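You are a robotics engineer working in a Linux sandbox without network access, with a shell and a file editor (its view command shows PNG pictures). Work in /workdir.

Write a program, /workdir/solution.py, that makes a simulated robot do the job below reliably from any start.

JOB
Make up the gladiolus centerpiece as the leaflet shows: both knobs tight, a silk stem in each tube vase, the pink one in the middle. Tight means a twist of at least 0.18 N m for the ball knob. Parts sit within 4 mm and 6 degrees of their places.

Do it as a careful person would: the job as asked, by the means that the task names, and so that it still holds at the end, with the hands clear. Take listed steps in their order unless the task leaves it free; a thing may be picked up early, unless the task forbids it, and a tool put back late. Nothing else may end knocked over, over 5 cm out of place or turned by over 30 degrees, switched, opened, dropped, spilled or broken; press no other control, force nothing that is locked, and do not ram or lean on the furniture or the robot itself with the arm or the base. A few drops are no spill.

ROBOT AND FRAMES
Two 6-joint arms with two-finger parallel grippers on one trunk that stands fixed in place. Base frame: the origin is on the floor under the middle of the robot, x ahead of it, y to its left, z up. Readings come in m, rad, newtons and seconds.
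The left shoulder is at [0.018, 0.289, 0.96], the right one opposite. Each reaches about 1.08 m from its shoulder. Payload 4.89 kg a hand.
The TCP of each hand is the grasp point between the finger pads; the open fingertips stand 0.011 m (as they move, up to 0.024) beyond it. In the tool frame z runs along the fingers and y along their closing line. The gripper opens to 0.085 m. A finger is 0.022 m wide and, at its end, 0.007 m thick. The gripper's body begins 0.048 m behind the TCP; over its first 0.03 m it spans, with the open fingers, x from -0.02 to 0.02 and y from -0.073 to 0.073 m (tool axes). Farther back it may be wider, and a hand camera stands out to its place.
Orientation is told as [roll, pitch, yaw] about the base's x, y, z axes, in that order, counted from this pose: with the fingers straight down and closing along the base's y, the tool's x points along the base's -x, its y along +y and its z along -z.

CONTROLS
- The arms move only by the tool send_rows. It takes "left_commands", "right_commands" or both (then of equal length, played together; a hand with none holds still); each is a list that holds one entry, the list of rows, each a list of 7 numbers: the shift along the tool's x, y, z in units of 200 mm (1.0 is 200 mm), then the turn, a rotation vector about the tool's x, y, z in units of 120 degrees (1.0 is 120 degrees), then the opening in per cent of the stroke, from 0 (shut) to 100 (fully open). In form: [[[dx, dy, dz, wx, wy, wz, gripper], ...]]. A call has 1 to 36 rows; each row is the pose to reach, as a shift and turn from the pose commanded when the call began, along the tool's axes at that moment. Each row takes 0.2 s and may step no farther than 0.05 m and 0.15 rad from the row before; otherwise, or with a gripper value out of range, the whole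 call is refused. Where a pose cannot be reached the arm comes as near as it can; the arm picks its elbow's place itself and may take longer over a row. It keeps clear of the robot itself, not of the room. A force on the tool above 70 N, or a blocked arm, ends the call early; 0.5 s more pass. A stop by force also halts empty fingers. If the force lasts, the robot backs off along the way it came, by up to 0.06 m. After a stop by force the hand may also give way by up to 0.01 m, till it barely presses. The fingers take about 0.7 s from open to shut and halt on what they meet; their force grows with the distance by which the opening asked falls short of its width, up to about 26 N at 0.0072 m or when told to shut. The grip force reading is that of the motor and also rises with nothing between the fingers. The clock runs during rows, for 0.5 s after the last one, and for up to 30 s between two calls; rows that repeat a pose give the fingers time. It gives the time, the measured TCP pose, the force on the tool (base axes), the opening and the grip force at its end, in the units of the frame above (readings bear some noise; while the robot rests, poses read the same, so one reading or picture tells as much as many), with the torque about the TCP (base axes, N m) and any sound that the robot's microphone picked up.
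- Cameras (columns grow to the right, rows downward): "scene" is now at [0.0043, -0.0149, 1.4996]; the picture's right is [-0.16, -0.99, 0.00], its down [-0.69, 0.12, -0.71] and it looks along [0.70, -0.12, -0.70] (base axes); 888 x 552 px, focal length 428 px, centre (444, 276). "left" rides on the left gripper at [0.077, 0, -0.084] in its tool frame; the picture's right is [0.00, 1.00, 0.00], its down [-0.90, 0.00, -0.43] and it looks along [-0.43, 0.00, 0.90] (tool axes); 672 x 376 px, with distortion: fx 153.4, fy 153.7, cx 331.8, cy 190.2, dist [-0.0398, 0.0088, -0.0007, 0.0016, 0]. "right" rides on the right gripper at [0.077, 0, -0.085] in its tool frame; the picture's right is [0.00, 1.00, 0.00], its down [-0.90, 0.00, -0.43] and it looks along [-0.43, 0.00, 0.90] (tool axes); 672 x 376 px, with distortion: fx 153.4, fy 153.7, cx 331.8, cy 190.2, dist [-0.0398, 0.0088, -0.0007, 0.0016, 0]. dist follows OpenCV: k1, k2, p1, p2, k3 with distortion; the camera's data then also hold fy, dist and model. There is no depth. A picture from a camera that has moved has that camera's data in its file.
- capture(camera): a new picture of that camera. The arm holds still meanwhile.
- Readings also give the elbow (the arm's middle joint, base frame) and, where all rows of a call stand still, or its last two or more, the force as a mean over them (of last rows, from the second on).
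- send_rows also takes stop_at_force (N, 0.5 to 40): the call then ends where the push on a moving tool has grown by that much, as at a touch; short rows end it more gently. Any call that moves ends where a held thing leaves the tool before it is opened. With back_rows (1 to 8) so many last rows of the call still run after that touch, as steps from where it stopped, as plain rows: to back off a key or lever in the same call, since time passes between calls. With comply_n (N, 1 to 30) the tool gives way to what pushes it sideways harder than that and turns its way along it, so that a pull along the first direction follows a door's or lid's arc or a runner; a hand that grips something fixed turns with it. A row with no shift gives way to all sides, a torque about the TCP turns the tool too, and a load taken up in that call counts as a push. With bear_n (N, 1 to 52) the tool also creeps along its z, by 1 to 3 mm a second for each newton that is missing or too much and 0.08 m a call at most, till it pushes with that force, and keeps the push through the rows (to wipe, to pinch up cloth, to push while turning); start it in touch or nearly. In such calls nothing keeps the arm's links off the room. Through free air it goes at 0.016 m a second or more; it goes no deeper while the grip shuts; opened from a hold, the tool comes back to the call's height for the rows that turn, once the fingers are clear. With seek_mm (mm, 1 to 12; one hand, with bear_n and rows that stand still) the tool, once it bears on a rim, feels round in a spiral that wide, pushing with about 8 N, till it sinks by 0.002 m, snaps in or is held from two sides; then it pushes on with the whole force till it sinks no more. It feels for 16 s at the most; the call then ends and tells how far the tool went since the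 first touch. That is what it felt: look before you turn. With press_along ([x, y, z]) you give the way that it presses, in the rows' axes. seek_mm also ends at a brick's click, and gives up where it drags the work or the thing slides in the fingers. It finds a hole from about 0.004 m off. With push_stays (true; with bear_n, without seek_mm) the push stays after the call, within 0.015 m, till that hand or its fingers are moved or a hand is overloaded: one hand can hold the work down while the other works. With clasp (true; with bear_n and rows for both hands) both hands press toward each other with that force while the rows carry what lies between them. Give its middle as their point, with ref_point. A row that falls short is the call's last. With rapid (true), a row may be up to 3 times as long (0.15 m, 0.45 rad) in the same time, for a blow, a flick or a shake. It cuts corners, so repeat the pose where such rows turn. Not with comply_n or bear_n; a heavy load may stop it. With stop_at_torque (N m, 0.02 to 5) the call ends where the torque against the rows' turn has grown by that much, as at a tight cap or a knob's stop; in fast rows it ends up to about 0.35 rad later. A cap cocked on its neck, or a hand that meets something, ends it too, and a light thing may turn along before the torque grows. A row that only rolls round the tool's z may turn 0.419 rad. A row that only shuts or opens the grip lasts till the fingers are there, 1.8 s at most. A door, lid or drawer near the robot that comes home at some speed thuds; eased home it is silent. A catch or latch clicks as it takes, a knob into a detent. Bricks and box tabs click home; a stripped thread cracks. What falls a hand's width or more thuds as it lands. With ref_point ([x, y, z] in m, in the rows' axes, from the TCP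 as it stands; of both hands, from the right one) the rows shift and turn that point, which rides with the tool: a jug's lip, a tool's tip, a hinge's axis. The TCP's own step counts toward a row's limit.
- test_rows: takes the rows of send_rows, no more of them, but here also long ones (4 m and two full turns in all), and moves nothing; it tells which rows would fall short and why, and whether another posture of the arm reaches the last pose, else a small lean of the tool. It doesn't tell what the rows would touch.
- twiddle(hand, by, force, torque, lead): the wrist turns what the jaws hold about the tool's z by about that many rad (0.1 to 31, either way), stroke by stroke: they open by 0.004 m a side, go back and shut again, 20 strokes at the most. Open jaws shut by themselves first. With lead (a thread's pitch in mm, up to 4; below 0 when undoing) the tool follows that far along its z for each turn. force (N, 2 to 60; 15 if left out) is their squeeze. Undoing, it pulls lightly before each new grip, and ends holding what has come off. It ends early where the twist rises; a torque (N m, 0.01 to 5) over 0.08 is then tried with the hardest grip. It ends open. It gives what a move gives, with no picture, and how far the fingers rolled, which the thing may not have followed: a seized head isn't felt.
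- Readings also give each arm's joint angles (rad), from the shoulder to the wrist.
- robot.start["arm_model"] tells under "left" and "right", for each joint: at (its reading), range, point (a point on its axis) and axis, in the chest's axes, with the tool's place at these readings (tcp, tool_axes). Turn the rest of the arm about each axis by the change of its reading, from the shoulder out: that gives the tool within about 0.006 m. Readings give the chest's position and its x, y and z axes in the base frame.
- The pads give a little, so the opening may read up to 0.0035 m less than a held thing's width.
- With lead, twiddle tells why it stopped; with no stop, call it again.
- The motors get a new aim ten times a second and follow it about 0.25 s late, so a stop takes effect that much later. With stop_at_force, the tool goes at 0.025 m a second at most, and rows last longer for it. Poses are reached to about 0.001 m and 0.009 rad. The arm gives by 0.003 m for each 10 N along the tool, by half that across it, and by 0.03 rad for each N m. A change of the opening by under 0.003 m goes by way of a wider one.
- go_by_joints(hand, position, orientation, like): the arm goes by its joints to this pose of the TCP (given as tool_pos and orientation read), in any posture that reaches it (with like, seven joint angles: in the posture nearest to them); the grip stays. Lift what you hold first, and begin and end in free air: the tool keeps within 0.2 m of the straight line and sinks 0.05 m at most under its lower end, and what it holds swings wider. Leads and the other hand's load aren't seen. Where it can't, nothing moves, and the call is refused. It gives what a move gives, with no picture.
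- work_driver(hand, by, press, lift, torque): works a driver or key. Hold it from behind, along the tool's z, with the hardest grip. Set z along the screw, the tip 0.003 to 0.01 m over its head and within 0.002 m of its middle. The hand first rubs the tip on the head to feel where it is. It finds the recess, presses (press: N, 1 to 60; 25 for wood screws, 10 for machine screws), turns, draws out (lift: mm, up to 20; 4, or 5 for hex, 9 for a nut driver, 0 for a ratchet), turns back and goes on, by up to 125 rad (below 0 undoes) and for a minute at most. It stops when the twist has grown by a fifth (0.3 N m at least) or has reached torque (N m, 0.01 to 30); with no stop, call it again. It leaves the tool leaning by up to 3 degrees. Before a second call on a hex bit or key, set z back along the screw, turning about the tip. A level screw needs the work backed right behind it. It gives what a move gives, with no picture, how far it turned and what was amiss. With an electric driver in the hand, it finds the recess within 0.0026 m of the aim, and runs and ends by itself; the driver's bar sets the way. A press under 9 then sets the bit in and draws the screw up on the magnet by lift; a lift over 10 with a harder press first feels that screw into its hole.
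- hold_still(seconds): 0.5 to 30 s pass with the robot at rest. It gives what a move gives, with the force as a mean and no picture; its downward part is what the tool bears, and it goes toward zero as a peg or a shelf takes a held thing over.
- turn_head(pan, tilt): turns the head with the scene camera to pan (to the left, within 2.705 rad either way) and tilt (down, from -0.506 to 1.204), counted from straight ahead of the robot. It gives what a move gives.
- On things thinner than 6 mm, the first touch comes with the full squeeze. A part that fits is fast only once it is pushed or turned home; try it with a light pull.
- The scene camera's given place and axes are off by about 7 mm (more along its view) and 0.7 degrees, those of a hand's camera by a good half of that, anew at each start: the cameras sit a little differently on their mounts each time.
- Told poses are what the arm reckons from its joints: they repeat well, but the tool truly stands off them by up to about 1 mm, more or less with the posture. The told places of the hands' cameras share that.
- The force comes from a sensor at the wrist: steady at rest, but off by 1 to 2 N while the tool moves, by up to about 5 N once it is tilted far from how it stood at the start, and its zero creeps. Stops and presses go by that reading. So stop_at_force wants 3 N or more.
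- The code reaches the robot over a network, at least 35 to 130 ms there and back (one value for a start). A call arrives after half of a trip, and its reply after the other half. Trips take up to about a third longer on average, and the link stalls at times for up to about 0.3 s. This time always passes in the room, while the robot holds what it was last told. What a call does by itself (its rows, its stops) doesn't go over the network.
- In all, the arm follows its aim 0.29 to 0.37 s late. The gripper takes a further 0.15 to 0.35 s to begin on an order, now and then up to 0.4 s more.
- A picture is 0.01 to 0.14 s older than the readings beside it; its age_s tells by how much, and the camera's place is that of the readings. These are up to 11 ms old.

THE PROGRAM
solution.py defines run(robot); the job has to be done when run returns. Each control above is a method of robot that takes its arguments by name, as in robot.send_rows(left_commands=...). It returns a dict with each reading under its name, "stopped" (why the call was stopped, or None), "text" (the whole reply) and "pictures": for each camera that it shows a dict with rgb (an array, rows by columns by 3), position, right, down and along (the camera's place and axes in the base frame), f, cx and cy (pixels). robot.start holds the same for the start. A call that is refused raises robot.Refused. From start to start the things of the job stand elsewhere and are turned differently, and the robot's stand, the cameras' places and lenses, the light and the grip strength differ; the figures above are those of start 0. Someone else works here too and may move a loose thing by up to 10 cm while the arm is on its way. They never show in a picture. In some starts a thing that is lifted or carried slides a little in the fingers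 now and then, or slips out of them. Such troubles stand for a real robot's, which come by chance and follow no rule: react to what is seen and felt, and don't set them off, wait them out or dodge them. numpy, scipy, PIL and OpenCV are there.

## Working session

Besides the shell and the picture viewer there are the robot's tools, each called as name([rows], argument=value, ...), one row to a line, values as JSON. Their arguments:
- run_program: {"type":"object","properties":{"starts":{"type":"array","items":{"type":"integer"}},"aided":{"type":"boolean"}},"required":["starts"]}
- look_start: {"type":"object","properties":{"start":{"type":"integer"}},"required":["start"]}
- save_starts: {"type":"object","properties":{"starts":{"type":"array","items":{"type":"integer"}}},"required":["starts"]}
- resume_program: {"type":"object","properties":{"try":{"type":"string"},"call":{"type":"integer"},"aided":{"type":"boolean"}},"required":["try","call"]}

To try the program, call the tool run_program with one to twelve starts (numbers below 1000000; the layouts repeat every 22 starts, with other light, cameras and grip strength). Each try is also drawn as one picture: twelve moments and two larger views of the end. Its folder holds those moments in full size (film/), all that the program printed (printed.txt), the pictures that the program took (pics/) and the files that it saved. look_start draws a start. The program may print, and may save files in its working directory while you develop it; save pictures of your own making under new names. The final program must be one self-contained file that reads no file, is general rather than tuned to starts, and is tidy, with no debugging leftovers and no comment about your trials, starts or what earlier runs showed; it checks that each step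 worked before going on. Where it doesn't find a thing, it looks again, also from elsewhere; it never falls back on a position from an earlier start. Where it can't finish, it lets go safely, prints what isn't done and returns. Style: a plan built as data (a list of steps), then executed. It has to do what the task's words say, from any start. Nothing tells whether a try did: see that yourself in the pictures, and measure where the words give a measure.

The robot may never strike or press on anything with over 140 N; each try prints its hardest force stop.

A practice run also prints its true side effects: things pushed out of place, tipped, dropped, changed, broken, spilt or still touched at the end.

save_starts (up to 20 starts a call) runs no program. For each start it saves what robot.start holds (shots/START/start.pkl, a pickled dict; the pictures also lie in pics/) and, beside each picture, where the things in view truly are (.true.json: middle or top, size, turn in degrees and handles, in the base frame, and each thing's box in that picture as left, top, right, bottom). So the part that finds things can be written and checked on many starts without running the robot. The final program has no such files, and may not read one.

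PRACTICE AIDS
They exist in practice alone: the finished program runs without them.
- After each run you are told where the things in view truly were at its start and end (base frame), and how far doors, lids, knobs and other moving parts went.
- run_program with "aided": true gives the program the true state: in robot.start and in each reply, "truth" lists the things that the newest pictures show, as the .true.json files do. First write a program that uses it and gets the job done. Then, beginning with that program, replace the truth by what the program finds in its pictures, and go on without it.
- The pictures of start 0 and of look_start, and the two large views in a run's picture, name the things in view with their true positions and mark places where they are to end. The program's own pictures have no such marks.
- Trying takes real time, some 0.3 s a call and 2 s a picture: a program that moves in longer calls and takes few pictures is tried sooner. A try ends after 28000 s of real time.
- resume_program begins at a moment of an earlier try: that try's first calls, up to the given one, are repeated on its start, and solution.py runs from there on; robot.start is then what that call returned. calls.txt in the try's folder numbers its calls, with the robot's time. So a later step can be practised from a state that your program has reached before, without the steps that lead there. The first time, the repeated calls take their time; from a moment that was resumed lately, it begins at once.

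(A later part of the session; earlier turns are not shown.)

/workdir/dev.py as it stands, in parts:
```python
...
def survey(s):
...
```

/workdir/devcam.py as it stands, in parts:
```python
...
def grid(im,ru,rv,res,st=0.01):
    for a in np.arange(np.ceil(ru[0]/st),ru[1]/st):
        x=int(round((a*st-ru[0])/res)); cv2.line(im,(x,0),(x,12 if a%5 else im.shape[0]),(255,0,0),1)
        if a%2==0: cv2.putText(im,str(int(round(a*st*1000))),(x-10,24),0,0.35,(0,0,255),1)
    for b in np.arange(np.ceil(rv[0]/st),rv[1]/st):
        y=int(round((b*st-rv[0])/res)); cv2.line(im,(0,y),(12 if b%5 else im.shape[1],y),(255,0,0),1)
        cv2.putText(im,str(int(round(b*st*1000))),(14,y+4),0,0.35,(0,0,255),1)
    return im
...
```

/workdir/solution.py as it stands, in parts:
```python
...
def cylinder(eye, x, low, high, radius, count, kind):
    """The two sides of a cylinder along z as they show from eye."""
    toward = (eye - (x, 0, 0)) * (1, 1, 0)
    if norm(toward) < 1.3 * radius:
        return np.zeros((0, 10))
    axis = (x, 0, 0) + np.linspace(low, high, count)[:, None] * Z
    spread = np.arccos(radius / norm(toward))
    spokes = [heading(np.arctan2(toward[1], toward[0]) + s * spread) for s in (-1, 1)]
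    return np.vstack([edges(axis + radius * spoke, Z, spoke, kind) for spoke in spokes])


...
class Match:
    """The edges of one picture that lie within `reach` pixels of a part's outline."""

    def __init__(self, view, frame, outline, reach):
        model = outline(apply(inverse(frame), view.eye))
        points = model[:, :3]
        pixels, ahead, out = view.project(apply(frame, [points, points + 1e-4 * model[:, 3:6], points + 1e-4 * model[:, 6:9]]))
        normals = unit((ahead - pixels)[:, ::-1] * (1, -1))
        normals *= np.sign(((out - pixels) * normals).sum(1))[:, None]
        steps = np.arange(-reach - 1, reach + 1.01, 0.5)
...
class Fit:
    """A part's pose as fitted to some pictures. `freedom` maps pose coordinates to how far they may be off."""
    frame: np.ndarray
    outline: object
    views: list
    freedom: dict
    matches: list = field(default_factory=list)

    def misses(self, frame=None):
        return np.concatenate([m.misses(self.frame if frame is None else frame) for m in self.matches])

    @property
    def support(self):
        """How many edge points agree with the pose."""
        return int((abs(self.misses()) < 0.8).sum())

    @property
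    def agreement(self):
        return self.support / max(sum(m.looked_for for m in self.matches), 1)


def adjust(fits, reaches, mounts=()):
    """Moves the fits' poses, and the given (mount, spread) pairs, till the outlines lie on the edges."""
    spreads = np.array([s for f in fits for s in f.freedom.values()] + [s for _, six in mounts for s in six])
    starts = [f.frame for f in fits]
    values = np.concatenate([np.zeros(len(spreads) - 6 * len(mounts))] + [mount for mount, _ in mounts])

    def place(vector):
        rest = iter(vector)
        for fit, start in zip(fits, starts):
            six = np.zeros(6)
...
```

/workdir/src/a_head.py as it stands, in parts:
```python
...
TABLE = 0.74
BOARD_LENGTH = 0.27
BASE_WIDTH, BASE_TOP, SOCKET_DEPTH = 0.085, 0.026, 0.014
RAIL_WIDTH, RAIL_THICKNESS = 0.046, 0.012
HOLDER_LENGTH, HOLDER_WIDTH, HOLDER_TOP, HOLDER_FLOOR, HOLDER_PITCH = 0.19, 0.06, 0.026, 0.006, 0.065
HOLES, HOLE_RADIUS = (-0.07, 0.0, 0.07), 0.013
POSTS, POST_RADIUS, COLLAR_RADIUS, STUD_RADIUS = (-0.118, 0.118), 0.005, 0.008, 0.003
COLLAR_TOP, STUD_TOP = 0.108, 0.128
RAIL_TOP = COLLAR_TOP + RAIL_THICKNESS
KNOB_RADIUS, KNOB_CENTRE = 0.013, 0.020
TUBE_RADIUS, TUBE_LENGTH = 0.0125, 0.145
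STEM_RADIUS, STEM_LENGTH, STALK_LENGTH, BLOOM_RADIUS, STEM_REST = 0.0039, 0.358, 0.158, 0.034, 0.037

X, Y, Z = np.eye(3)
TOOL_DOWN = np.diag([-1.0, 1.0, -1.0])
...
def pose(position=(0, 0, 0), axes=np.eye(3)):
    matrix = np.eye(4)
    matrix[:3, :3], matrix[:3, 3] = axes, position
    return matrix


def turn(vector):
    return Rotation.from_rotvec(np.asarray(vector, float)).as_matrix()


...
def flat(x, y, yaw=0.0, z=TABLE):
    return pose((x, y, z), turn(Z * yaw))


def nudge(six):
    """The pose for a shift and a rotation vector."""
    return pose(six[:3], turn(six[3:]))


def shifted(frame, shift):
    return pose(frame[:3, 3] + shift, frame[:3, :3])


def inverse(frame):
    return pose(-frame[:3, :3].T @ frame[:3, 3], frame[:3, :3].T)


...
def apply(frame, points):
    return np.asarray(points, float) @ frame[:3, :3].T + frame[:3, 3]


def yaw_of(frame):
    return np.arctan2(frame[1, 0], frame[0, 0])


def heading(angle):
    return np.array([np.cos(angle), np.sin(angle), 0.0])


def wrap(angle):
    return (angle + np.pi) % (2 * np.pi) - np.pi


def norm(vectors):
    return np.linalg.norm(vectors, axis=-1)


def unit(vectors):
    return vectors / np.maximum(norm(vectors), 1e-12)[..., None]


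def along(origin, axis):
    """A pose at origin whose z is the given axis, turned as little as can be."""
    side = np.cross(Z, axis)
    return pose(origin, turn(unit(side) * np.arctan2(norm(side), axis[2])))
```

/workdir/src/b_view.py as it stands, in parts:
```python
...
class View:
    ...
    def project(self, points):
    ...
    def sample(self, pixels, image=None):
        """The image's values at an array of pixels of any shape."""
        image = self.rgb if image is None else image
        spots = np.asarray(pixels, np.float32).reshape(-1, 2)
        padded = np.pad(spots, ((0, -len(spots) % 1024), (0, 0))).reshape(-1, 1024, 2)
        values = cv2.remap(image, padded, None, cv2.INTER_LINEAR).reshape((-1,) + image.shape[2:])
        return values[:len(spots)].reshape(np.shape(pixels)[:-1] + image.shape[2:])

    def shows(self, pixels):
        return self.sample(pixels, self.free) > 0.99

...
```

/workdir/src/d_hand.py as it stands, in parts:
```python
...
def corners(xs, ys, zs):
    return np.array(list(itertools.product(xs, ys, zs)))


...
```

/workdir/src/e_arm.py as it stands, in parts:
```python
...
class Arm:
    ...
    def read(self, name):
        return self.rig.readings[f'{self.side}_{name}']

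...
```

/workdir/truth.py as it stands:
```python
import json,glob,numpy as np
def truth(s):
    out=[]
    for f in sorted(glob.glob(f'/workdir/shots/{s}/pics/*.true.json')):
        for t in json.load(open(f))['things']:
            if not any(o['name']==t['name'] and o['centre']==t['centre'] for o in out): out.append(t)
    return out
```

View /workdir/v/a.png

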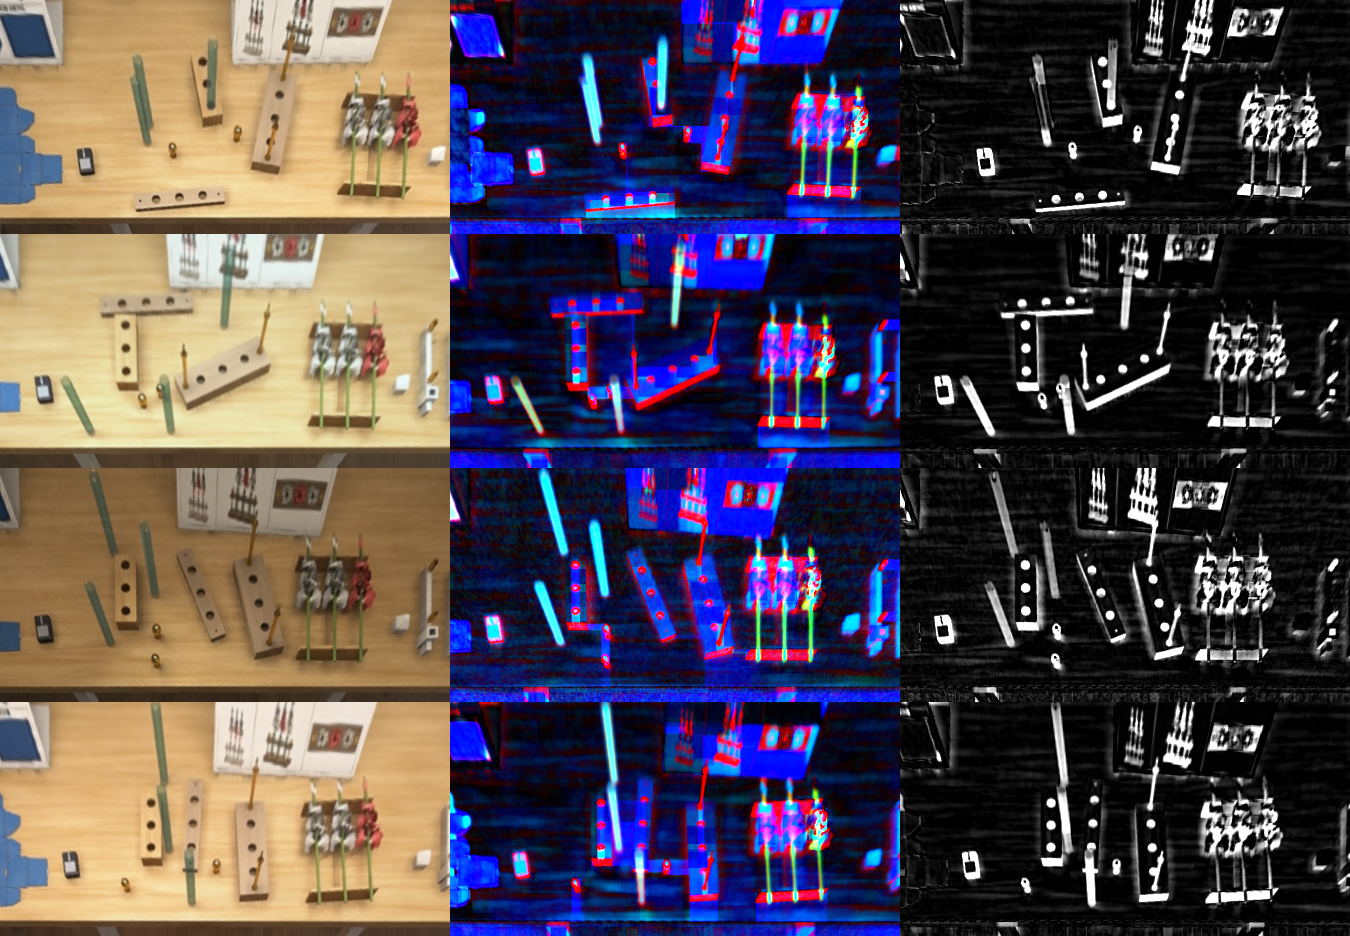

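```bash
cd /workdir && cat > src/c_fit.py <<'E'
# ---------------------------------------------------------------- outlines of the parts
# An outline lists edge points in the part's frame: point (3), tangent (3), outward direction (3), sort of edge.

RIM, WOOD, BRASS, GLASS, LEAF = range(5)


def edges(points, tangent, outward, sort):
    return np.column_stack(np.broadcast_arrays(points, tangent, outward) + (np.full(len(points), sort),))


def ring(x, z, radius, count, sort=RIM):
    spokes = heading(np.arange(count) * 2 * np.pi / count)
    return edges((x, 0, z) + radius * spokes, np.cross(Z, spokes), spokes, sort)


def board(length, width, top, holes):
    lengthwise = np.linspace(-0.48, 0.48, 40)[:, None] * length * X
    crosswise = np.linspace(-0.42, 0.42, 10)[:, None] * width * Y
    return np.vstack([edges(lengthwise + (0, s * width / 2, top), X, s * Y, WOOD) for s in (-1, 1)]
                     + [edges(crosswise + (s * length / 2, 0, top), Y, s * X, WOOD) for s in (-1, 1)]
                     + [ring(x, top, HOLE_RADIUS, 28) for x in holes])


def cylinder(eye, x, low, high, radius, count, sort):
    """The two sides of a cylinder along z as they show from eye."""
    toward = (eye - (x, 0, 0)) * (1, 1, 0)
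    if norm(toward) < 1.3 * radius:
        return np.zeros((0, 10))
    axis = (x, 0, 0) + np.linspace(low, high, count)[:, None] * Z
    spokes = heading(bearing(toward) + np.arccos(radius / norm(toward)) * np.array([-1, 1]))
    return np.vstack([edges(axis + radius * spoke, Z, spoke, sort) for spoke in spokes])


def base_outline(eye):
    posts = [cylinder(eye, x, BASE_TOP + 0.012, COLLAR_TOP - 0.014, POST_RADIUS, 12, BRASS) for x in POSTS]
    return np.vstack([board(BOARD_LENGTH, BASE_WIDTH, BASE_TOP, HOLES)] + posts)


def rail_outline(eye):
    return np.vstack([board(BOARD_LENGTH, RAIL_WIDTH, RAIL_THICKNESS, HOLES)]
                     + [ring(x, RAIL_THICKNESS, 0.0034, 12) for x in POSTS])


def stand_outline(eye):
    top = board(BOARD_LENGTH, RAIL_WIDTH, RAIL_TOP, HOLES)
    return np.vstack([top, base_outline(eye)[::2]])


def holder_outline(eye):
    return board(HOLDER_LENGTH, HOLDER_WIDTH, HOLDER_TOP, HOLDER_HOLES)


def knob_outline(eye):
    centre = KNOB_CENTRE * Z
    share = KNOB_RADIUS / norm(eye - centre)
    circle = ring(0, KNOB_RADIUS * share, KNOB_RADIUS * np.sqrt(1 - share ** 2), 36)
    points, tangent, outward = (circle[:, k:k + 3] @ along(centre, unit(eye - centre))[:3, :3].T for k in (0, 3, 6))
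    before_neck = norm(np.cross(0.004 * Z - eye, unit(centre + points - eye))) < 0.01
    return edges(centre + points, tangent, outward, BRASS)[~before_neck]


def tube_outline(eye):
    foot, mouth = (ring(0, z, TUBE_RADIUS, 48, GLASS) for z in (0, TUBE_LENGTH))
    foot_near, mouth_near = (((eye - rim[:, :3]) * rim[:, 6:9]).sum(1) > 0 for rim in (foot, mouth))
    sides = cylinder(eye, 0, 0.004, TUBE_LENGTH - 0.004, TUBE_RADIUS, 24, GLASS)
    return np.vstack([sides, foot[foot_near], mouth[~mouth_near] if eye[2] > TUBE_LENGTH + 0.03 else mouth[:0]])


def stem_outline(eye):
    across = heading(bearing(eye) + np.pi / 2)
    foot = edges(STEM_RADIUS * np.linspace(-0.3, 0.3, 8)[:, None] * across, across, -Z, LEAF)
    return np.vstack([cylinder(eye, 0, 0.008, STALK_LENGTH - 0.01, STEM_RADIUS, 30, LEAF), foot])


def sheet_points(across, up):
    """Points on a leaflet's leaning sheet, given in shares of its width and height."""
    across, up = np.broadcast_arrays(across, up)
    return np.column_stack([SHEET_LEAN * up.ravel(), SHEET_WIDTH * across.ravel(), SHEET_TOP * up.ravel()])


def leaflet_outline(eye):
    sides = [edges(sheet_points(s / 2, np.linspace(0.05, 0.9, 20)), (SHEET_LEAN, 0, SHEET_TOP), s * Y, WOOD) for s in (-1, 1)]
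    return np.vstack(sides + [edges(sheet_points(np.linspace(-0.48, 0.48, 40), 0), Y, -X, WOOD)])


# ---------------------------------------------------------------- fitting outlines to pictures

def edge_strength(colours, sorts):
    """How much each step of the inside-to-outside colour profiles looks like its sort of edge."""
    red, green, blue = np.moveaxis(colours + 4, -1, 0)
    light = (red + green + blue) / 3
    level = light.max(axis=1, keepdims=True)
    brighter = np.gradient(light, axis=1) / level
    yellower = np.gradient((red - blue) / (red + blue), axis=1)
    redder = np.gradient(red, axis=1) / red.max(axis=1, keepdims=True)
    less_green = np.gradient((red - green) / (red + green), axis=1)
    change = np.sqrt((np.gradient(colours, axis=1) ** 2).mean(-1)) / level
    strengths = [brighter, np.hypot(change, 1.5 * yellower), np.hypot(change, yellower), redder, 2 * less_green]
    return np.choose(sorts[:, None].astype(int), strengths)


class Match:
    """The edges of one picture that lie within `reach` pixels of a part's outline."""

    def __init__(self, view, frame, kind, others, reach):
        eye = apply(inverse(frame), view.eye)
        model = kind.outline(eye)
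        points = model[:, :3]
        pixels, ahead, out = view.project(apply(frame, [points, points + 1e-4 * model[:, 3:6], points + 1e-4 * model[:, 6:9]]))
        normals = unit((ahead - pixels)[:, ::-1] * (1, -1))
        normals *= np.sign(((out - pixels) * normals).sum(1))[:, None]
        steps = np.arange(-reach - 1, reach + 1.01, 0.5)
        lines = pixels[:, None] + steps[:, None] * normals[:, None]
        shown = view.shows(lines).all(1) & ~kind.body.hides(eye, points) & ~others.hides(view.eye, apply(frame, points))
        self.view, self.looked_for = view, int(shown.sum())
        strength = edge_strength(view.sample(lines), model[:, 9])
        inner = strength[:, 1:-1]
        peaks = (inner > strength[:, :-2]) & (inner >= strength[:, 2:])
        liking = np.sqrt(np.maximum(inner, 0)) * np.exp(-0.5 * (steps[1:-1] / reach) ** 2)
        best = np.argmax(liking * peaks, 1)
        rows = np.arange(len(best))
        before, peak, after = (strength[rows, best + k] for k in range(3))
        offsets = steps[best + 1] + 0.25 * (before - after) / np.minimum(before - 2 * peak + after, -1e-9)
        found = shown & peaks[rows, best] & (peak > 0.012)
        self.points, self.normals = points[found], normals[found]
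        self.pixels = pixels[found] + offsets[found, None] * self.normals
        self.weights = np.minimum(peak[found] / 0.04, 1.0)

    def misses(self, frame):
        return ((self.view.project(apply(frame, self.points)) - self.pixels) * self.normals).sum(1)


@dataclass(eq=False)
class Fit:
    """A part's pose as fitted to some pictures. `freedom` maps pose coordinates to how far they may be off."""
    kind: 'Kind'
    frame: np.ndarray
    views: list
    freedom: dict
    others: 'Solids'
    matches: list = field(default_factory=list)

    def misses(self):
        return np.concatenate([match.misses(self.frame) for match in self.matches])

    @property
    def looked_for(self):
        return sum(match.looked_for for match in self.matches)

    @property
    def agreement(self):
        """The share of the outline in sight that lies on a clear edge."""
        trust = np.concatenate([match.weights for match in self.matches])
        return np.sqrt(trust[abs(self.misses()) < 0.8]).sum() / (self.looked_for + 4)


def adjust(fits, reaches=(5, 4, 3, 2, 1.5), mounts=()):
    """Moves the fits' poses, and the given (mount, spread) pairs, till the outlines lie on the edges."""
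    spreads = np.array([s for f in fits for s in f.freedom.values()] + [s for _, six in mounts for s in six])
    starts = [f.frame for f in fits]
    values = np.concatenate([np.zeros(len(spreads) - 6 * len(mounts))] + [mount for mount, _ in mounts])

    def place(vector):
        rest = iter(vector)
        for fit, start in zip(fits, starts):
            six = np.zeros(6)
            six[list(fit.freedom)] = [next(rest) for _ in fit.freedom]
            fit.frame = start @ nudge(six)
        for mount, _ in mounts:
            mount[:] = [next(rest) for _ in mount]

    def misses(vector):
        place(vector)
        return np.concatenate([f.misses() for f in fits])

    for reach in reaches:
        for fit in fits:
            fit.matches = [Match(view, fit.frame, fit.kind, fit.others, reach) for view in fit.views]
        trust = np.concatenate([m.weights for f in fits for m in f.matches])
        here = misses(values)
        slopes = np.column_stack([(misses(values + 1e-5 * step) - here) / 1e-5 for step in np.eye(len(values))])
        change = np.zeros(len(values))
        for scale in np.geomspace(reach, max(0.35, 0.15 * reach), 6):
            weighted = slopes.T * trust / (1 + ((here + slopes @ change) / scale) ** 2) ** 2
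            change = -np.linalg.solve(weighted @ slopes + np.diag(spreads ** -2.0), weighted @ here + values / spreads ** 2)
        values = values + change
        place(values)
    return fits[0]


HAND_MOUNT = (0.004,) * 3 + (0.007,) * 3
HEAD_MOUNT = (0.007,) * 3 + (0.012,) * 3


E
python3 - <<'E'
import re
p='/workdir/src/a_head.py'; s=open(p).read()
s=s.replace("""HOLDER_LENGTH, HOLDER_WIDTH, HOLDER_TOP, HOLDER_FLOOR, HOLDER_PITCH = 0.19, 0.06, 0.026, 0.006, 0.065
HOLES, HOLE_RADIUS = (-0.07, 0.0, 0.07), 0.013""","""HOLDER_LENGTH, HOLDER_WIDTH, HOLDER_TOP, HOLDER_FLOOR = 0.19, 0.06, 0.026, 0.006
HOLES, HOLDER_HOLES, HOLE_RADIUS = (-0.07, 0.0, 0.07), (-0.065, 0.0, 0.065), 0.013""")
s=s.replace("""0.034, 0.037
""","""0.034, 0.037
SHEET_WIDTH, SHEET_LEAN, SHEET_TOP = 0.42, 0.134, 0.265
""")
s=s.replace("""def heading(angle):
    return np.array([np.cos(angle), np.sin(angle), 0.0])
""","""def heading(angle):
    return np.stack([np.cos(angle), np.sin(angle), np.zeros_like(angle)], -1)


def bearing(vector):
    return np.arctan2(vector[..., 1], vector[..., 0])
""")
s=s.replace("""def yaw_of(frame):
    return np.arctan2(frame[1, 0], frame[0, 0])


""","""def yaw_of(frame):
    return bearing(frame[:3, 0])


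""")
open(p,'w').write(s)
p='/workdir/src/b_view.py'; s=open(p).read()
s=s.replace("padded = np.pad(spots, ((0, -len(spots) % 1024), (0, 0))).reshape(-1, 1024, 2)","padded = np.pad(spots, ((0, 1024 - len(spots) % 1024), (0, 0))).reshape(-1, 1024, 2)")
open(p,'w').write(s)
E
cat > src/f_kinds.py <<'E'
# ---------------------------------------------------------------- solids

def block(length, width, low, high, x=0.0):
    return pose((x, 0, (low + high) / 2)), (length / 2, width / 2, (high - low) / 2), 0.0


def rod(radius, low, high, x=0.0):
    return pose((x, 0, (low + high) / 2)), (radius, radius, (high - low) / 2), radius


class Solids:
    """Boxes whose upright edges may be rounded, each given as (pose, half sizes, radius)."""

    def __init__(self, pieces):
        self.pieces = list(pieces)
        self.inward = np.array([inverse(frame) for frame, _, _ in self.pieces]).reshape(-1, 4, 4)
        self.half = np.array([half for _, half, _ in self.pieces]).reshape(-1, 3)
        self.radius = np.array([radius for _, _, radius in self.pieces])

    def local(self, points):
        turned = np.asarray(points) @ self.inward[:, :3, :3].reshape(-1, 3).T
        return turned.reshape(np.shape(points)[:-1] + self.half.shape) + self.inward[:, :3, 3]

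    def distance(self, points):
        """How far each point is from the nearest solid; about zero or less inside one."""
        x, y, z = np.moveaxis(abs(self.local(points)) - self.half, -1, 0)
        beside = np.hypot(np.maximum(x + self.radius, 0), np.maximum(y + self.radius, 0)) - self.radius
        return np.hypot(np.maximum(beside, 0), np.maximum(z, 0)).min(-1, initial=1.0)

    def hides(self, eye, points):
        """Which points lie behind a solid that they are not part of."""
        start, ends = self.local(eye), self.local(points)
        sight = np.where(ends == start, 1e-9, ends - start)
        near, far = np.sort([(side * self.half - start) / sight for side in (-1, 1)], 0)
        crossed = np.maximum(near.max(-1), 0) < np.minimum(far.min(-1), 1)
        return (crossed & (abs(ends) > self.half + 0.0015).any(-1)).any(-1)

    def balls(self):
        """Rows of centre and radius that fill the solids."""
        rows = []
        for frame, half, _ in self.pieces:
            radius = min(half)
            spans = [np.linspace(radius - h, h - radius, 1 + int(np.ceil((h - radius) / max(radius, 0.009)))) for h in half]
            rows += [(*centre, radius) for centre in apply(frame, corners(*spans))]
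        return np.array(rows)


# ---------------------------------------------------------------- what marks a part in a picture

@dataclass(frozen=True)
class Cue:
    """A way in which a spot differs from its surroundings: a mix of log red, green and blue."""
    mix: tuple
    surroundings: float
    level: float


DARK = Cue((-0.33, -0.33, -0.33), 0.07, 0.35)
PALE = Cue((-1, 0, 1), 0.25, 0.12)
WHITE = Cue((-1, 0, 1), 0.7, 0.3)
GOLDEN = Cue((0.3, 0.3, -1), 0.09, 0.5)
GREEN = Cue((-1, 1, 0), 0.11, 0.13)
STALK = Cue((-1, 1.3, -0.3), 0.03, 0.15)
PETAL = Cue((0, -1, 1), 0.25, 0.15)


def board_marks(length, width, top, holes, pale=1.0):
    hollows = [ring(x, top, 0.006, 4)[:, :3] for x in holes]
    face = corners(np.linspace(-0.45, 0.45, 14) * length, (-0.018, 0.018), (top,))
    between = corners(np.convolve(holes, (0.5, 0.5), 'valid'), (-0.006, 0.006), (top,))
    beside = corners(np.linspace(-0.4, 0.4, 5) * length, np.array([-1, 1]) * (width / 2 + 0.01), (top,))
    return [(DARK, 1.0, np.vstack(hollows)), (DARK, -0.5, np.vstack([face, between])),
            (PALE, 0.5 * pale, face), (PALE, -0.3 * pale, beside)]


def axis_points(*heights):
    return corners((0,), (0,), heights)


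POST_MARKS = [(GOLDEN, 0.6, corners(POSTS, (0,), (0.05, 0.085)))]
BASE_MARKS = board_marks(BOARD_LENGTH, BASE_WIDTH, BASE_TOP, HOLES) + POST_MARKS
RAIL_MARKS = board_marks(BOARD_LENGTH, RAIL_WIDTH, RAIL_THICKNESS, HOLES)
STAND_MARKS = board_marks(BOARD_LENGTH, RAIL_WIDTH, RAIL_TOP, HOLES) + POST_MARKS
HOLDER_MARKS = board_marks(HOLDER_LENGTH, HOLDER_WIDTH, HOLDER_TOP, HOLDER_HOLES, pale=0)
KNOB_MARKS = [(GOLDEN, 1.0, ring(0, KNOB_CENTRE, 0.007, 6)[:, :3]), (GOLDEN, -1.0, ring(0, KNOB_CENTRE, 0.024, 12)[:, :3])]
TUBE_MARKS = [(GREEN, 1.0, np.vstack([ring(0, z, 0.005, 3)[:, :3] for z in (0.005, 0.04, 0.07, 0.1, 0.14)])),
              (GREEN, -0.2, axis_points(-0.03, 0.18))]
STEM_MARKS = [(STALK, 1.0, axis_points(*np.linspace(0.005, 0.15, 12))), (STALK, -0.3, axis_points(-0.012, -0.02)),
              (PETAL, 0.5, corners((0,), (-0.012, 0.012), np.linspace(0.175, 0.27, 5)))]
LEAFLET_MARKS = [(WHITE, 1.0, sheet_points(np.linspace(-0.47, 0.47, 9), np.array([[0.03], [0.3]]))),
                 (WHITE, -0.5, sheet_points(np.linspace(-0.47, 0.47, 9), 0) - 0.015 * X),
                 (WHITE, -0.5, sheet_points(np.array([-0.54, 0.54]), 0.03))]


# ---------------------------------------------------------------- kinds of things

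@dataclass(eq=False)
class Rest:
    """A way to lie on the bench: the pose there, the turns that differ, and what a fit may vary."""
    frame: np.ndarray
    yaws: np.ndarray
    freedom: dict


def upright(yaws):
    return Rest(pose(), np.radians(yaws), {0: 0.02, 1: 0.02, 5: 0.2} if len(yaws) > 1 else {0: 0.02, 1: 0.02})


def lying(middle, height):
    frame = pose(height * Z, turn(Y * np.pi / 2)) @ pose(-middle * Z)
    return Rest(frame, np.radians(range(0, 360, 3)), {1: 0.02, 2: 0.02, 3: 0.1})


@dataclass(eq=False)
class Kind:
    name: str
    outline: object
    body: Solids
    marks: list
    rests: list


BOARD_RESTS = [upright(range(0, 180, 3))]
BASE_BODY = [block(BOARD_LENGTH, BASE_WIDTH, 0, BASE_TOP)] + [rod(COLLAR_RADIUS, BASE_TOP, STUD_TOP, x) for x in POSTS]
SHEET = pose(sheet_points(0, 0.5)[0] + 0.01 * X, turn(Y * np.arctan2(SHEET_LEAN, SHEET_TOP)))

BASE = Kind('base', base_outline, Solids(BASE_BODY), BASE_MARKS, BOARD_RESTS)
RAIL = Kind('rail', rail_outline, Solids([block(BOARD_LENGTH, RAIL_WIDTH, 0, RAIL_THICKNESS)]), RAIL_MARKS, BOARD_RESTS)
STAND = Kind('stand', stand_outline, Solids(BASE_BODY + [block(BOARD_LENGTH, RAIL_WIDTH, COLLAR_TOP, RAIL_TOP)]),
             STAND_MARKS, BOARD_RESTS)
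HOLDER = Kind('tube holder', holder_outline, Solids([block(HOLDER_LENGTH, HOLDER_WIDTH, 0, HOLDER_TOP)]),
              HOLDER_MARKS, BOARD_RESTS)
KNOB = Kind('knob', knob_outline, Solids([rod(KNOB_RADIUS, 0, KNOB_CENTRE + KNOB_RADIUS)]), KNOB_MARKS, [upright([0])])
TUBE = Kind('tube vase', tube_outline, Solids([rod(TUBE_RADIUS, 0, TUBE_LENGTH)]), TUBE_MARKS, [upright([0])])
STEM = Kind('stem', stem_outline, Solids([rod(STEM_RADIUS, 0, STEM_LENGTH), rod(BLOOM_RADIUS, STALK_LENGTH, 0.295)]),
            STEM_MARKS, [lying(STALK_LENGTH, STEM_REST)])
LEAFLET = Kind('leaflet', leaflet_outline, Solids([(SHEET, (0.012, SHEET_WIDTH / 2, 0.15), 0.0)]),
               LEAFLET_MARKS, [upright(range(-15, 16, 3))])


E
cat > src/g_find.py <<'E'
# ---------------------------------------------------------------- searching pictures

CELL = 0.003


class Search:
    """Maps of a stretch of the bench, drawn from some pictures, in which parts are looked for by their marks."""

    def __init__(self, views, low, high, margin=0.18):
        self.views, self.margin = views, int(margin / CELL)
        xs, ys = (np.arange(a - self.margin * CELL, b + self.margin * CELL, CELL) for a, b in zip(low, high))
        self.grid = np.stack(np.broadcast_arrays(xs[:, None], ys, TABLE), -1)
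        self.maps = {}

    def contrast(self, view, cue, height):
        """The cue's strength in a level plane as one picture shows it, and how sharply it does so."""
        points = self.grid + height * Z
        pixels = view.project(points)
        shown = view.shows(pixels)
        values = 100 * np.log(view.sample(pixels) + 8) @ cue.mix
        values = np.where(shown, values - np.median(values[shown]) if shown.any() else 0, 0)
        window = min(int(cue.surroundings / CELL) | 1, 255)
        around = cv2.medianBlur(np.clip(values + 128.5, 0, 255).astype(np.uint8), window) - 128.0
        sharpness = view.focal[0] / (norm(points - view.eye) + 0.15)
        return np.clip((values - around) / (100 * cue.level), 0, 1), shown * sharpness

    def strength(self, cue, height):
        key = cue, round(height / 0.004)
        if key not in self.maps:
            values, weights = np.moveaxis([self.contrast(view, cue, height) for view in self.views], 1, 0)
            self.maps[key] = (((values * weights).sum(0) + 0.25) / (weights.sum(0) + 1)).astype(np.float32)
        return self.maps[key]

    def score(self, marks, frame):
        """For each cell inside the margin, how well a part posed there like this shows its marks."""
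        rows, columns = np.array(self.grid.shape[:2]) - 2 * self.margin
        total = np.zeros((rows, columns), np.float32)
        for cue, weight, points in marks:
            for x, y, height in apply(frame, points):
                i, j = self.margin + round(x / CELL), self.margin + round(y / CELL)
                total += np.float32(weight / len(points)) * self.strength(cue, height)[i:i + rows, j:j + columns]
        return total / sum(max(weight, 0) for _, weight, _ in marks)

    def candidates(self, kind, rest, count):
        """The likeliest poses as (score, pose), the best first."""
        turned = [pose(axes=turn(Z * yaw)) @ rest.frame for yaw in rest.yaws]
        scores = np.array([self.score(kind.marks, frame) for frame in turned])
        best = scores.max(0)
        peaks = np.argwhere(best == ndimage.maximum_filter(best, 9))
        peaks = peaks[np.argsort(-best[tuple(peaks.T)])[:count]]
        return [(best[i, j], shifted(turned[scores[:, i, j].argmax()], self.grid[i + self.margin, j + self.margin]))
                for i, j in peaks]


E
cat > t10.py <<'E'
exec(open('dev.py').read())
import sys,time
from truth import truth
NAME={BASE:'vase stand base',RAIL:'top rail',HOLDER:'tube holder',KNOB:'ball knob',TUBE:'tube vase',STEM:'silk gladiolus',LEAFLET:'leaflet'}
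def mid(kind,f): return apply(f,(0,0,.179)) if kind is STEM else f[:3,3]
NONE=Solids([])
if __name__=='__main__':
  for s in map(int,sys.argv[1:]):
    V,T,st=survey(s); t0=time.time()
    S=Search(V[:1],(.6,-.7),(1.12,.55))
    for kind in (BASE,RAIL,HOLDER,LEAFLET):
        out=[]
        for sc,f in S.candidates(kind,kind.rests[0],3):
            fit=adjust([Fit(kind,f,V[:1],kind.rests[0].freedom,NONE)])
            d=min([norm(mid(kind,fit.frame)[:2]-t['centre'][:2]) for t in T if t['name']==NAME[kind]]+[.999])
            out.append('%.2f %.2f %s'%(sc,fit.agreement,'*%2d'%(d*1000) if d<.04 else ('   ' if kind is not LEAFLET else np.round(fit.frame[:2,3],3))))
        print(s,kind.name.ljust(12),' | '.join(out))
    print(round(time.time()-t0,1))
E
python3 t10.py 0 2 3 7 13 19 20
```

```text
0 base         0.95 0.87 * 4 | 0.74 0.34     | 0.71 0.57    
0 rail         0.99 0.88 * 6 | 0.86 0.60     | 0.77 0.53    
0 tube holder  1.00 0.86 *13 | 0.99 0.47     | 0.97 0.40    Traceback (most recent call last):
  File "/workdir/t10.py", line 13, in <module>
    for sc,f in S.candidates(kind,kind.rests[0],3):
                ~~~~~~~~~~~~^^^^^^^^^^^^^^^^^^^^^^
  File "/workdir/src/g_find.py", line 47, in candidates
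    scores = np.array([self.score(kind.marks, frame) for frame in turned])
                       ~~~~~~~~~~^^^^^^^^^^^^^^^^^^^
  File "/workdir/src/g_find.py", line 41, in score
    total += np.float32(weight / len(points)) * self.strength(cue, height)[i:i + rows, j:j + columns]
ValueError: operands could not be broadcast together with shapes (174,417) (174,0) (174,417) 
```

```bash
cd /workdir && sed -i 's/margin=0.18/margin=0.24/' src/g_find.py && python3 t10.py 0 2 3 7 13 19 20
```

```text
0 base         0.95 0.87 * 4 | 0.74 0.34     | 0.71 0.57    
0 rail         0.99 0.88 * 6 | 0.87 0.60     | 0.77 0.53    
0 tube holder  1.00 0.87 *13 | 0.99 0.47     | 0.97 0.40    
0 leaflet      0.78 0.28 [0.639 0.497] | 0.71 0.23 [0.648 0.542] | 0.67 0.22 [0.648 0.468]
0.7
2 base         0.89 0.89 * 7 | 0.78 0.55     | 0.78 0.60    
2 rail         0.91 0.84 *10 | 0.86 0.42     | 0.77 0.41    
2 tube holder  0.99 0.87 *11 | 0.98 0.28     | 0.96 0.27    
2 leaflet      0.61 0.73 [ 1.025 -0.023] | 0.54 0.58 [1.022 0.007] | 0.52 0.19 [0.669 0.55 ]
0.7
3 base         0.98 0.94 *11 | 0.83 0.59     | 0.82 0.62    
3 rail         0.92 0.93 * 9 | 0.77 0.47     | 0.71 0.47    
3 tube holder  0.99 0.30     | 0.98 0.30     | 0.97 0.54    
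3 leaflet      0.77 0.33 [0.663 0.514] | 0.66 0.90 [ 1.079 -0.306] | 0.65 0.22 [0.686 0.535]
0.7
7 base         0.97 0.77 *18 | 0.71 0.42     | 0.71 0.47    
7 rail         0.99 0.73 *24 | 0.85 0.60     | 0.79 0.38    
7 tube holder  1.00 0.85 *29 | 0.98 0.30     | 0.91 0.48    
7 leaflet      0.62 0.88 [ 1.074 -0.154] | 0.55 0.21 [0.67  0.538] | 0.47 0.36 [ 0.965 -0.14 ]
0.7
13 base         0.93 0.94 * 4 | 0.75 0.58     | 0.68 0.28    
13 rail         0.95 0.88 * 4 | 0.90 0.57     | 0.79 0.39    
13 tube holder  1.00 0.85 * 5 | 0.98 0.34     | 0.94 0.34    
13 leaflet      0.69 0.20 [0.658 0.552] | 0.68 0.85 [ 1.049 -0.249] | 0.55 0.21 [0.692 0.548]
0.7
19 base         0.95 0.91 *11 | 0.70 0.36     | 0.63 0.24    
19 rail         0.96 0.91 * 9 | 0.78 0.43     | 0.76 0.56    
19 tube holder  0.99 0.24     | 0.93 0.40     | 0.93 0.35    
19 leaflet      0.74 0.78 [ 1.013 -0.042] | 0.55 0.31 [ 0.934 -0.037] | 0.54 0.27 [ 0.916 -0.086]
0.7
20 base         0.89 0.75 *32 | 0.71 0.57     | 0.61 0.37    
20 rail         0.93 0.74     | 0.74 0.41     | 0.72 0.35    
20 tube holder  1.00 0.82 *39 | 0.99 0.50     | 0.99 0.63    
20 leaflet      0.67 0.75 [ 1.108 -0.117] | 0.51 0.51 [ 1.108 -0.182] | 0.49 0.53 [ 1.108 -0.071]
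0.7
```

```bash
cd /workdir && python3 - <<'E'
p='/workdir/src/f_kinds.py'; s=open(p).read()
s=s.replace("""    between = corners(np.convolve(holes, (0.5, 0.5), 'valid'), (-0.006, 0.006), (top,))
""","""    between = corners(holes[-1] * np.array([-1.33, -0.5, 0.5, 1.33]), (-0.006, 0.006), (top,))
""")
s=s.replace("(DARK, -0.5, np.vstack([face, between])),","(DARK, -0.5, face), (DARK, -0.5, between),")
open(p,'w').write(s)
E
cat > t11.py <<'E'
exec(open('t10.py').read().split("if __name__")[0])
import os
def calibrated(s):
    V,T,st=survey(s); V[2].mount=V[1].mount
    S0=Search(V[:1],(.6,-.5),(1.12,.5)); S1=Search(V[1:],(.6,-.5),(1.12,.5)); fits=[]; d=[]
    for kind in (BASE,RAIL,HOLDER):
        a=max((adjust([Fit(kind,f,V[:1],kind.rests[0].freedom,NONE)]) for sc,f in S0.candidates(kind,kind.rests[0],4)),key=lambda f:f.agreement)
        t=[t for t in T if t['name']==NAME[kind]][0]
        f=flat(*t['centre'][:2],np.radians(t['yaw']+(90 if kind is HOLDER else 0)))
        if norm(a.frame[:3,3]-f[:3,3])>.06: print('   scene missed',kind.name,a.agreement)
        else: d.append(f[:3,3]-a.frame[:3,3])
        fits.append(Fit(kind,f,V,{0:.001,1:.001,5:.02},NONE))
    V[0].mount[:3]=V[0].told[:3,:3].T@np.mean(d,0)
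    adjust(fits,(5,4,3,2,1.5),[(V[0].mount,HEAD_MOUNT),(V[1].mount,HAND_MOUNT),(V[3].mount,HAND_MOUNT)])
    return V,T,st,fits
def pieces(kind,f): return [(f@a,b,c) for a,b,c in kind.body.pieces]
if __name__=='__main__':
  for s in map(int,sys.argv[1:]):
    t0=time.time(); V,T,st,fits=calibrated(s)
    print(s,[round(f.agreement,2) for f in fits],np.round(V[0].mount*1000))
    others=Solids(sum([pieces(f.kind,f.frame) for f in fits],[]))
    S=Search(V,(.6,-.75),(1.12,.55))
    for kind,n in ((TUBE,6),(KNOB,6),(STEM,6)):
        out=[]
        for sc,f in S.candidates(kind,kind.rests[0],n):
            fit=adjust([Fit(kind,f,V,kind.rests[0].freedom,others)])
            d=min([norm(mid(kind,fit.frame)[:2]-t['centre'][:2]) for t in T if t['name']==NAME[kind]]+[.999])
            out.append('%.2f %.2f %s'%(sc,fit.agreement,'*%2d'%(d*1000) if d<.02 else ('in ' if others.distance(apply(fit.frame,(0,0,.01)))<.008 else '   ')))
        print('  ',kind.name.ljust(10),' | '.join(out))
E
time python3 t11.py $(seq 0 21)
```

```text
0 [np.float32(0.95), np.float32(0.94), np.float32(0.88)] [ -2.   1. -21.   5.  -5.   4.]
   tube vase  1.00 0.86 * 0 | 0.98 0.78 * 0 | 0.97 0.87 * 1 | 0.67 0.21     | 0.64 0.20     | 0.64 0.24    
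   knob       0.92 0.66 in  | 0.92 0.69 in  | 0.86 0.68 in  | 0.81 0.79 * 0 | 0.78 0.67 in  | 0.77 0.76 * 0
   stem       0.98 0.80 * 3 | 0.97 0.83 * 3 | 0.95 0.87 * 3 | 0.75 0.68     | 0.75 0.68     | 0.75 0.71    
1 [np.float32(0.95), np.float32(0.95), np.float32(0.88)] [  6.  -3.  -1.   3.  16. -15.]
   tube vase  0.99 0.89 * 0 | 0.98 0.87 * 0 | 0.92 0.87 * 1 | 0.62 0.24     | 0.61 0.23     | 0.52 0.23    
   knob       0.94 0.70 in  | 0.91 0.72 in  | 0.85 0.71 in  | 0.79 0.88 * 0 | 0.73 0.88 * 0 | 0.70 0.55    
   stem       0.99 0.69 * 1 | 0.97 0.73 * 2 | 0.96 0.77 * 3 | 0.72 0.63     | 0.70 0.62     | 0.69 0.64    
2 [np.float32(0.89), np.float32(0.88), np.float32(0.79)] [ 1. -1.  3. -5.  2. -4.]
   tube vase  0.97 0.73 * 0 | 0.97 0.79 * 1 | 0.93 0.88 * 1 | 0.61 0.25     | 0.58 0.24     | 0.55 0.26    
   knob       0.85 0.63 in  | 0.84 0.85 * 0 | 0.83 0.65 in  | 0.82 0.67 in  | 0.81 0.68 * 0 | 0.72 0.51    
   stem       0.94 0.53 * 4 | 0.94 0.55 * 4 | 0.93 0.51 * 4 | 0.64 0.53     | 0.58 0.54     | 0.58 0.49    
3 [np.float32(0.93), np.float32(0.95), np.float32(0.81)] [-0. -1. -6. -7.  6.  2.]
   tube vase  0.95 0.85 * 1 | 0.93 0.90 * 0 | 0.85 0.56 * 1 | 0.62 0.26     | 0.59 0.18     | 0.58 0.27    
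   knob       0.79 0.69 in  | 0.79 0.89 * 0 | 0.77 0.80 * 1 | 0.73 0.68 in  | 0.70 0.49     | 0.68 0.25    
   stem       0.98 0.67 * 2 | 0.98 0.82 * 2 | 0.97 0.81 * 2 | 0.78 0.65     | 0.77 0.62     | 0.76 0.71    
4 [np.float32(0.94), np.float32(0.94), np.float32(0.88)] [-9.  2.  8.  2. -3. -1.]
   tube vase  1.00 0.82 * 1 | 0.99 0.84 * 0 | 0.94 0.79 * 1 | 0.63 0.20     | 0.59 0.16     | 0.57 0.19    
   knob       0.93 0.63 in  | 0.86 0.79 * 0 | 0.75 0.60     | 0.75 0.70 in  | 0.72 0.73 in  | 0.71 0.62 in 
   stem       1.00 0.59 * 1 | 0.99 0.57 * 1 | 0.98 0.62 * 2 | 0.74 0.57     | 0.71 0.52     | 0.70 0.49    
5 [np.float32(0.96), np.float32(0.94), np.float32(0.81)] [ 5. -4. -9.  5.  3. -8.]
   tube vase  0.98 0.83 * 1 | 0.96 0.85 * 0 | 0.85 0.54 * 0 | 0.53 0.19     | 0.51 0.18     | 0.50 0.24    
   knob       0.96 0.70 in  | 0.89 0.67 in  | 0.82 0.82 * 0 | 0.80 0.91 * 0 | 0.73 0.73 in  | 0.70 0.39 in 
   stem       0.99 0.61 * 2 | 0.99 0.74 * 2 | 0.98 0.72 * 2 | 0.75 0.65     | 0.74 0.65     | 0.71 0.56    
6 [np.float32(0.91), np.float32(0.92), np.float32(0.84)] [-2. -4. -3.  8.  6. -2.]
   tube vase  0.99 0.82 * 0 | 0.97 0.76 * 0 | 0.97 0.80 * 0 | 0.65 0.14     | 0.60 0.30     | 0.52 0.25    
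   knob       0.90 0.66 in  | 0.88 0.65 in  | 0.83 0.70 in  | 0.78 0.70 * 0 | 0.76 0.81 * 0 | 0.65 0.67 in 
   stem       0.98 0.69 * 2 | 0.97 0.76 * 3 | 0.95 0.75 * 4 | 0.66 0.56     | 0.66 0.57     | 0.65 0.55    
7 [np.float32(0.92), np.float32(0.91), np.float32(0.86)] [ 2. -1. 16. -8. 15. -3.]
   tube vase  0.99 0.80 * 0 | 0.98 0.87 * 1 | 0.97 0.84 * 0 | 0.62 0.18     | 0.61 0.22     | 0.55 0.17    
   knob       0.90 0.67 in  | 0.86 0.68 in  | 0.77 0.83 * 0 | 0.76 0.70 * 0 | 0.76 0.70 in  | 0.73 0.70 in 
   stem       0.98 0.73 * 2 | 0.98 0.71 * 1 | 0.98 0.72 * 2 | 0.72 0.61     | 0.71 0.64     | 0.69 0.61    
8 [np.float32(0.96), np.float32(0.94), np.float32(0.88)] [ -1.   4. -10. -10.  -5.  -8.]
   tube vase  0.99 0.85 * 0 | 0.98 0.89 * 0 | 0.98 0.97 * 0 | 0.64 0.21     | 0.57 0.26     | 0.52 0.28    
   knob       0.92 0.67 in  | 0.90 0.71 in  | 0.84 0.72 in  | 0.84 0.78 * 0 | 0.75 0.69 in  | 0.67 0.28    
   stem       0.98 0.71 * 3 | 0.98 0.77 * 3 | 0.97 0.71 * 3 | 0.77 0.63     | 0.76 0.65     | 0.74 0.61    
9 [np.float32(0.96), np.float32(0.95), np.float32(0.89)] [ -4.   2. -10. -13.  -2.  -5.]
   tube vase  0.99 0.82 * 0 | 0.98 0.82 * 0 | 0.92 0.86 * 0 | 0.65 0.24     | 0.61 0.20     | 0.59 0.27    
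   knob       0.95 0.69 in  | 0.92 0.69 in  | 0.84 0.74 in  | 0.82 0.80 * 0 | 0.76 0.71 in  | 0.72 0.75 in 
   stem       0.97 0.77 * 3 | 0.97 0.82 * 3 | 0.95 0.84 * 3 | 0.75 0.68     | 0.73 0.71     | 0.72 0.62    
10 [np.float32(0.94), np.float32(0.91), np.float32(0.8)] [-4. -7. 19.  2. 10.  1.]
   tube vase  0.99 0.84 * 0 | 0.96 0.90 * 0 | 0.96 0.83 * 1 | 0.56 0.22     | 0.53 0.26     | 0.52 0.13    
   knob       0.91 0.70 in  | 0.81 0.89 * 0 | 0.79 0.72 * 0 | 0.78 0.68 in  | 0.71 0.54     | 0.70 0.71 in 
   stem       0.96 0.77 * 2 | 0.95 0.76 * 2 | 0.95 0.72 * 2 | 0.59 0.66     | 0.58 0.65     | 0.58 0.62    
11 [np.float32(0.95), np.float32(0.93), np.float32(0.84)] [-4.  1. -5. -5. -3.  3.]
   tube vase  1.00 0.89 * 1 | 0.99 0.84 * 0 | 0.97 0.94 * 0 | 0.56 0.20     | 0.51 0.25     | 0.51 0.27    
   knob       0.93 0.67 in  | 0.91 0.67 in  | 0.88 0.67 in  | 0.81 0.77 * 0 | 0.80 0.80 * 0 | 0.79 0.69 in 
   stem       0.98 0.66 * 3 | 0.97 0.68 * 1 | 0.95 0.67 * 1 | 0.75 0.60     | 0.71 0.59     | 0.69 0.68    
12 [np.float32(0.93), np.float32(0.83), np.float32(0.79)] [ 2. -3.  6.  2. 11. 11.]
   tube vase  0.99 0.88 * 0 | 0.98 0.87 * 0 | 0.98 0.87 * 0 | 0.61 0.16     | 0.60 0.28     | 0.55 0.31    
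   knob       0.83 0.71 in  | 0.77 0.73 * 1 | 0.75 0.66 in  | 0.75 0.70 in  | 0.71 0.81 * 0 | 0.69 0.58    
   stem       0.97 0.69 * 3 | 0.97 0.66 * 2 | 0.94 0.64 * 4 | 0.72 0.56     | 0.70 0.55     | 0.69 0.56    
13 [np.float32(0.95), np.float32(0.91), np.float32(0.83)] [ 1. -1. -4. -3. -0.  0.]
   tube vase  0.97 0.87 * 1 | 0.96 0.84 * 0 | 0.78 0.82 * 0 | 0.59 0.22     | 0.58 0.21     | 0.50 0.28    
   knob       0.94 0.66 in  | 0.86 0.71 in  | 0.80 0.83 * 0 | 0.73 0.58     | 0.72 0.78 * 1 | 0.71 0.70 in 
   stem       0.97 0.65 * 2 | 0.95 0.63 * 2 | 0.94 0.60 * 1 | 0.74 0.54     | 0.74 0.57     | 0.72 0.53    
14 [np.float32(0.9), np.float32(0.92), np.float32(0.8)] [  3.   3. -11. -11.   9.   1.]
   tube vase  0.98 0.74 * 1 | 0.96 0.80 * 0 | 0.89 0.67 * 1 | 0.63 0.25     | 0.57 0.18     | 0.55 0.17    
   knob       0.87 0.63 in  | 0.86 0.64 in  | 0.85 0.70 * 1 | 0.83 0.66 in  | 0.72 0.65 * 0 | 0.69 0.66 in 
   stem       0.97 0.65 * 3 | 0.97 0.52 * 4 | 0.97 0.67 * 2 | 0.70 0.52     | 0.69 0.55     | 0.69 0.52    
15 [np.float32(0.8), np.float32(0.83), np.float32(0.73)] [  3.  -1.  -9.   8.  10. -13.]
   tube vase  0.87 0.68 * 0 | 0.83 0.57 * 1 | 0.58 0.26     | 0.58 0.60 * 1 | 0.58 0.18     | 0.54 0.27    
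   knob       0.87 0.65 in  | 0.84 0.73 * 0 | 0.83 0.68 in  | 0.81 0.78 * 0 | 0.74 0.63 in  | 0.64 0.70 in 
   stem       0.94 0.71 * 2 | 0.94 0.62 * 2 | 0.93 0.78 * 3 | 0.66 0.54     | 0.63 0.58     | 0.63 0.59    
16 [np.float32(0.92), np.float32(0.92), np.float32(0.85)] [-2. -3. -0.  7. -3.  1.]
   tube vase  0.98 0.84 * 0 | 0.97 0.79 * 0 | 0.94 0.91 * 0 | 0.63 0.19     | 0.58 0.21     | 0.52 0.22    
   knob       0.90 0.68 in  | 0.81 0.67 in  | 0.80 0.71 * 0 | 0.79 0.67 in  | 0.78 0.67 in  | 0.78 0.64 in 
   stem       0.94 0.64 * 3 | 0.94 0.66 * 2 | 0.93 0.65 * 3 | 0.70 0.55     | 0.66 0.51     | 0.65 0.61    
17 [np.float32(0.94), np.float32(0.92), np.float32(0.82)] [-4. -0.  1.  1. -5. -6.]
   tube vase  1.00 0.87 * 0 | 0.95 0.84 * 1 | 0.93 0.85 * 0 | 0.58 0.18     | 0.58 0.12     | 0.57 0.17    
   knob       0.94 0.66 in  | 0.92 0.66 in  | 0.87 0.78 * 0 | 0.80 0.73 in  | 0.70 0.67 * 1 | 0.70 0.61    
   stem       0.98 0.72 * 1 | 0.98 0.74 * 2 | 0.98 0.68 * 0 | 0.71 0.60     | 0.71 0.66     | 0.69 0.64    
18 [np.float32(0.93), np.float32(0.93), np.float32(0.81)] [-0. -3.  7.  1.  7. -3.]
   tube vase  0.97 0.80 * 0 | 0.97 0.76 * 1 | 0.97 0.83 * 1 | 0.61 0.27     | 0.57 0.20     | 0.56 0.21    
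   knob       0.91 0.67 in  | 0.88 0.67 in  | 0.87 0.70 in  | 0.78 0.77 * 0 | 0.75 0.73 * 0 | 0.73 0.68 in 
   stem       0.95 0.72 * 4 | 0.93 0.75 * 5 | 0.91 0.70 * 5 | 0.68 0.60     | 0.67 0.64     | 0.66 0.62    
   scene missed tube holder 0.43945152
19 [np.float32(0.94), np.float32(0.95), np.float32(0.82)] [-0. -1.  6. -6.  6. -4.]
   tube vase  0.98 0.85 * 0 | 0.96 0.73 * 0 | 0.94 0.76 * 0 | 0.62 0.26     | 0.58 0.27     | 0.58 0.18    
   knob       0.90 0.67 in  | 0.88 0.63 in  | 0.80 0.76 * 0 | 0.78 0.51     | 0.76 0.69 * 0 | 0.70 0.69 in 
   stem       0.99 0.70 * 2 | 0.99 0.72 * 2 | 0.97 0.72 * 2 | 0.74 0.60     | 0.73 0.59     | 0.70 0.58    
20 [np.float32(0.88), np.float32(0.83), np.float32(0.83)] [ -0.   3.   4. -13.  17.  -3.]
   tube vase  0.88 0.80 * 0 | 0.79 0.73 * 0 | 0.77 0.67 * 1 | 0.58 0.24     | 0.53 0.13     | 0.52 0.22    
   knob       0.88 0.67 in  | 0.86 0.65 in  | 0.84 0.71 in  | 0.78 0.74 * 0 | 0.69 0.68 * 0 | 0.66 0.52    
   stem       0.98 0.56 * 4 | 0.98 0.70 * 3 | 0.93 0.72 * 2 | 0.72 0.55     | 0.72 0.60     | 0.71 0.48    
21 [np.float32(0.92), np.float32(0.82), np.float32(0.83)] [-2.  1. -1.  8. -5.  1.]
   tube vase  0.97 0.82 * 0 | 0.96 0.77 * 1 | 0.93 0.85 * 0 | 0.58 0.23     | 0.58 0.23     | 0.53 0.25    
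   knob       0.85 0.71 * 1 | 0.83 0.67 in  | 0.78 0.77 * 0 | 0.77 0.67 in  | 0.70 0.67 in  | 0.69 0.61    
   stem       0.96 0.60 * 3 | 0.95 0.66 * 3 | 0.93 0.67 * 4 | 0.68 0.54     | 0.65 0.58     | 0.63 0.49    
real	0m42.391s
user	0m48.292s
sys	0m1.094s
```

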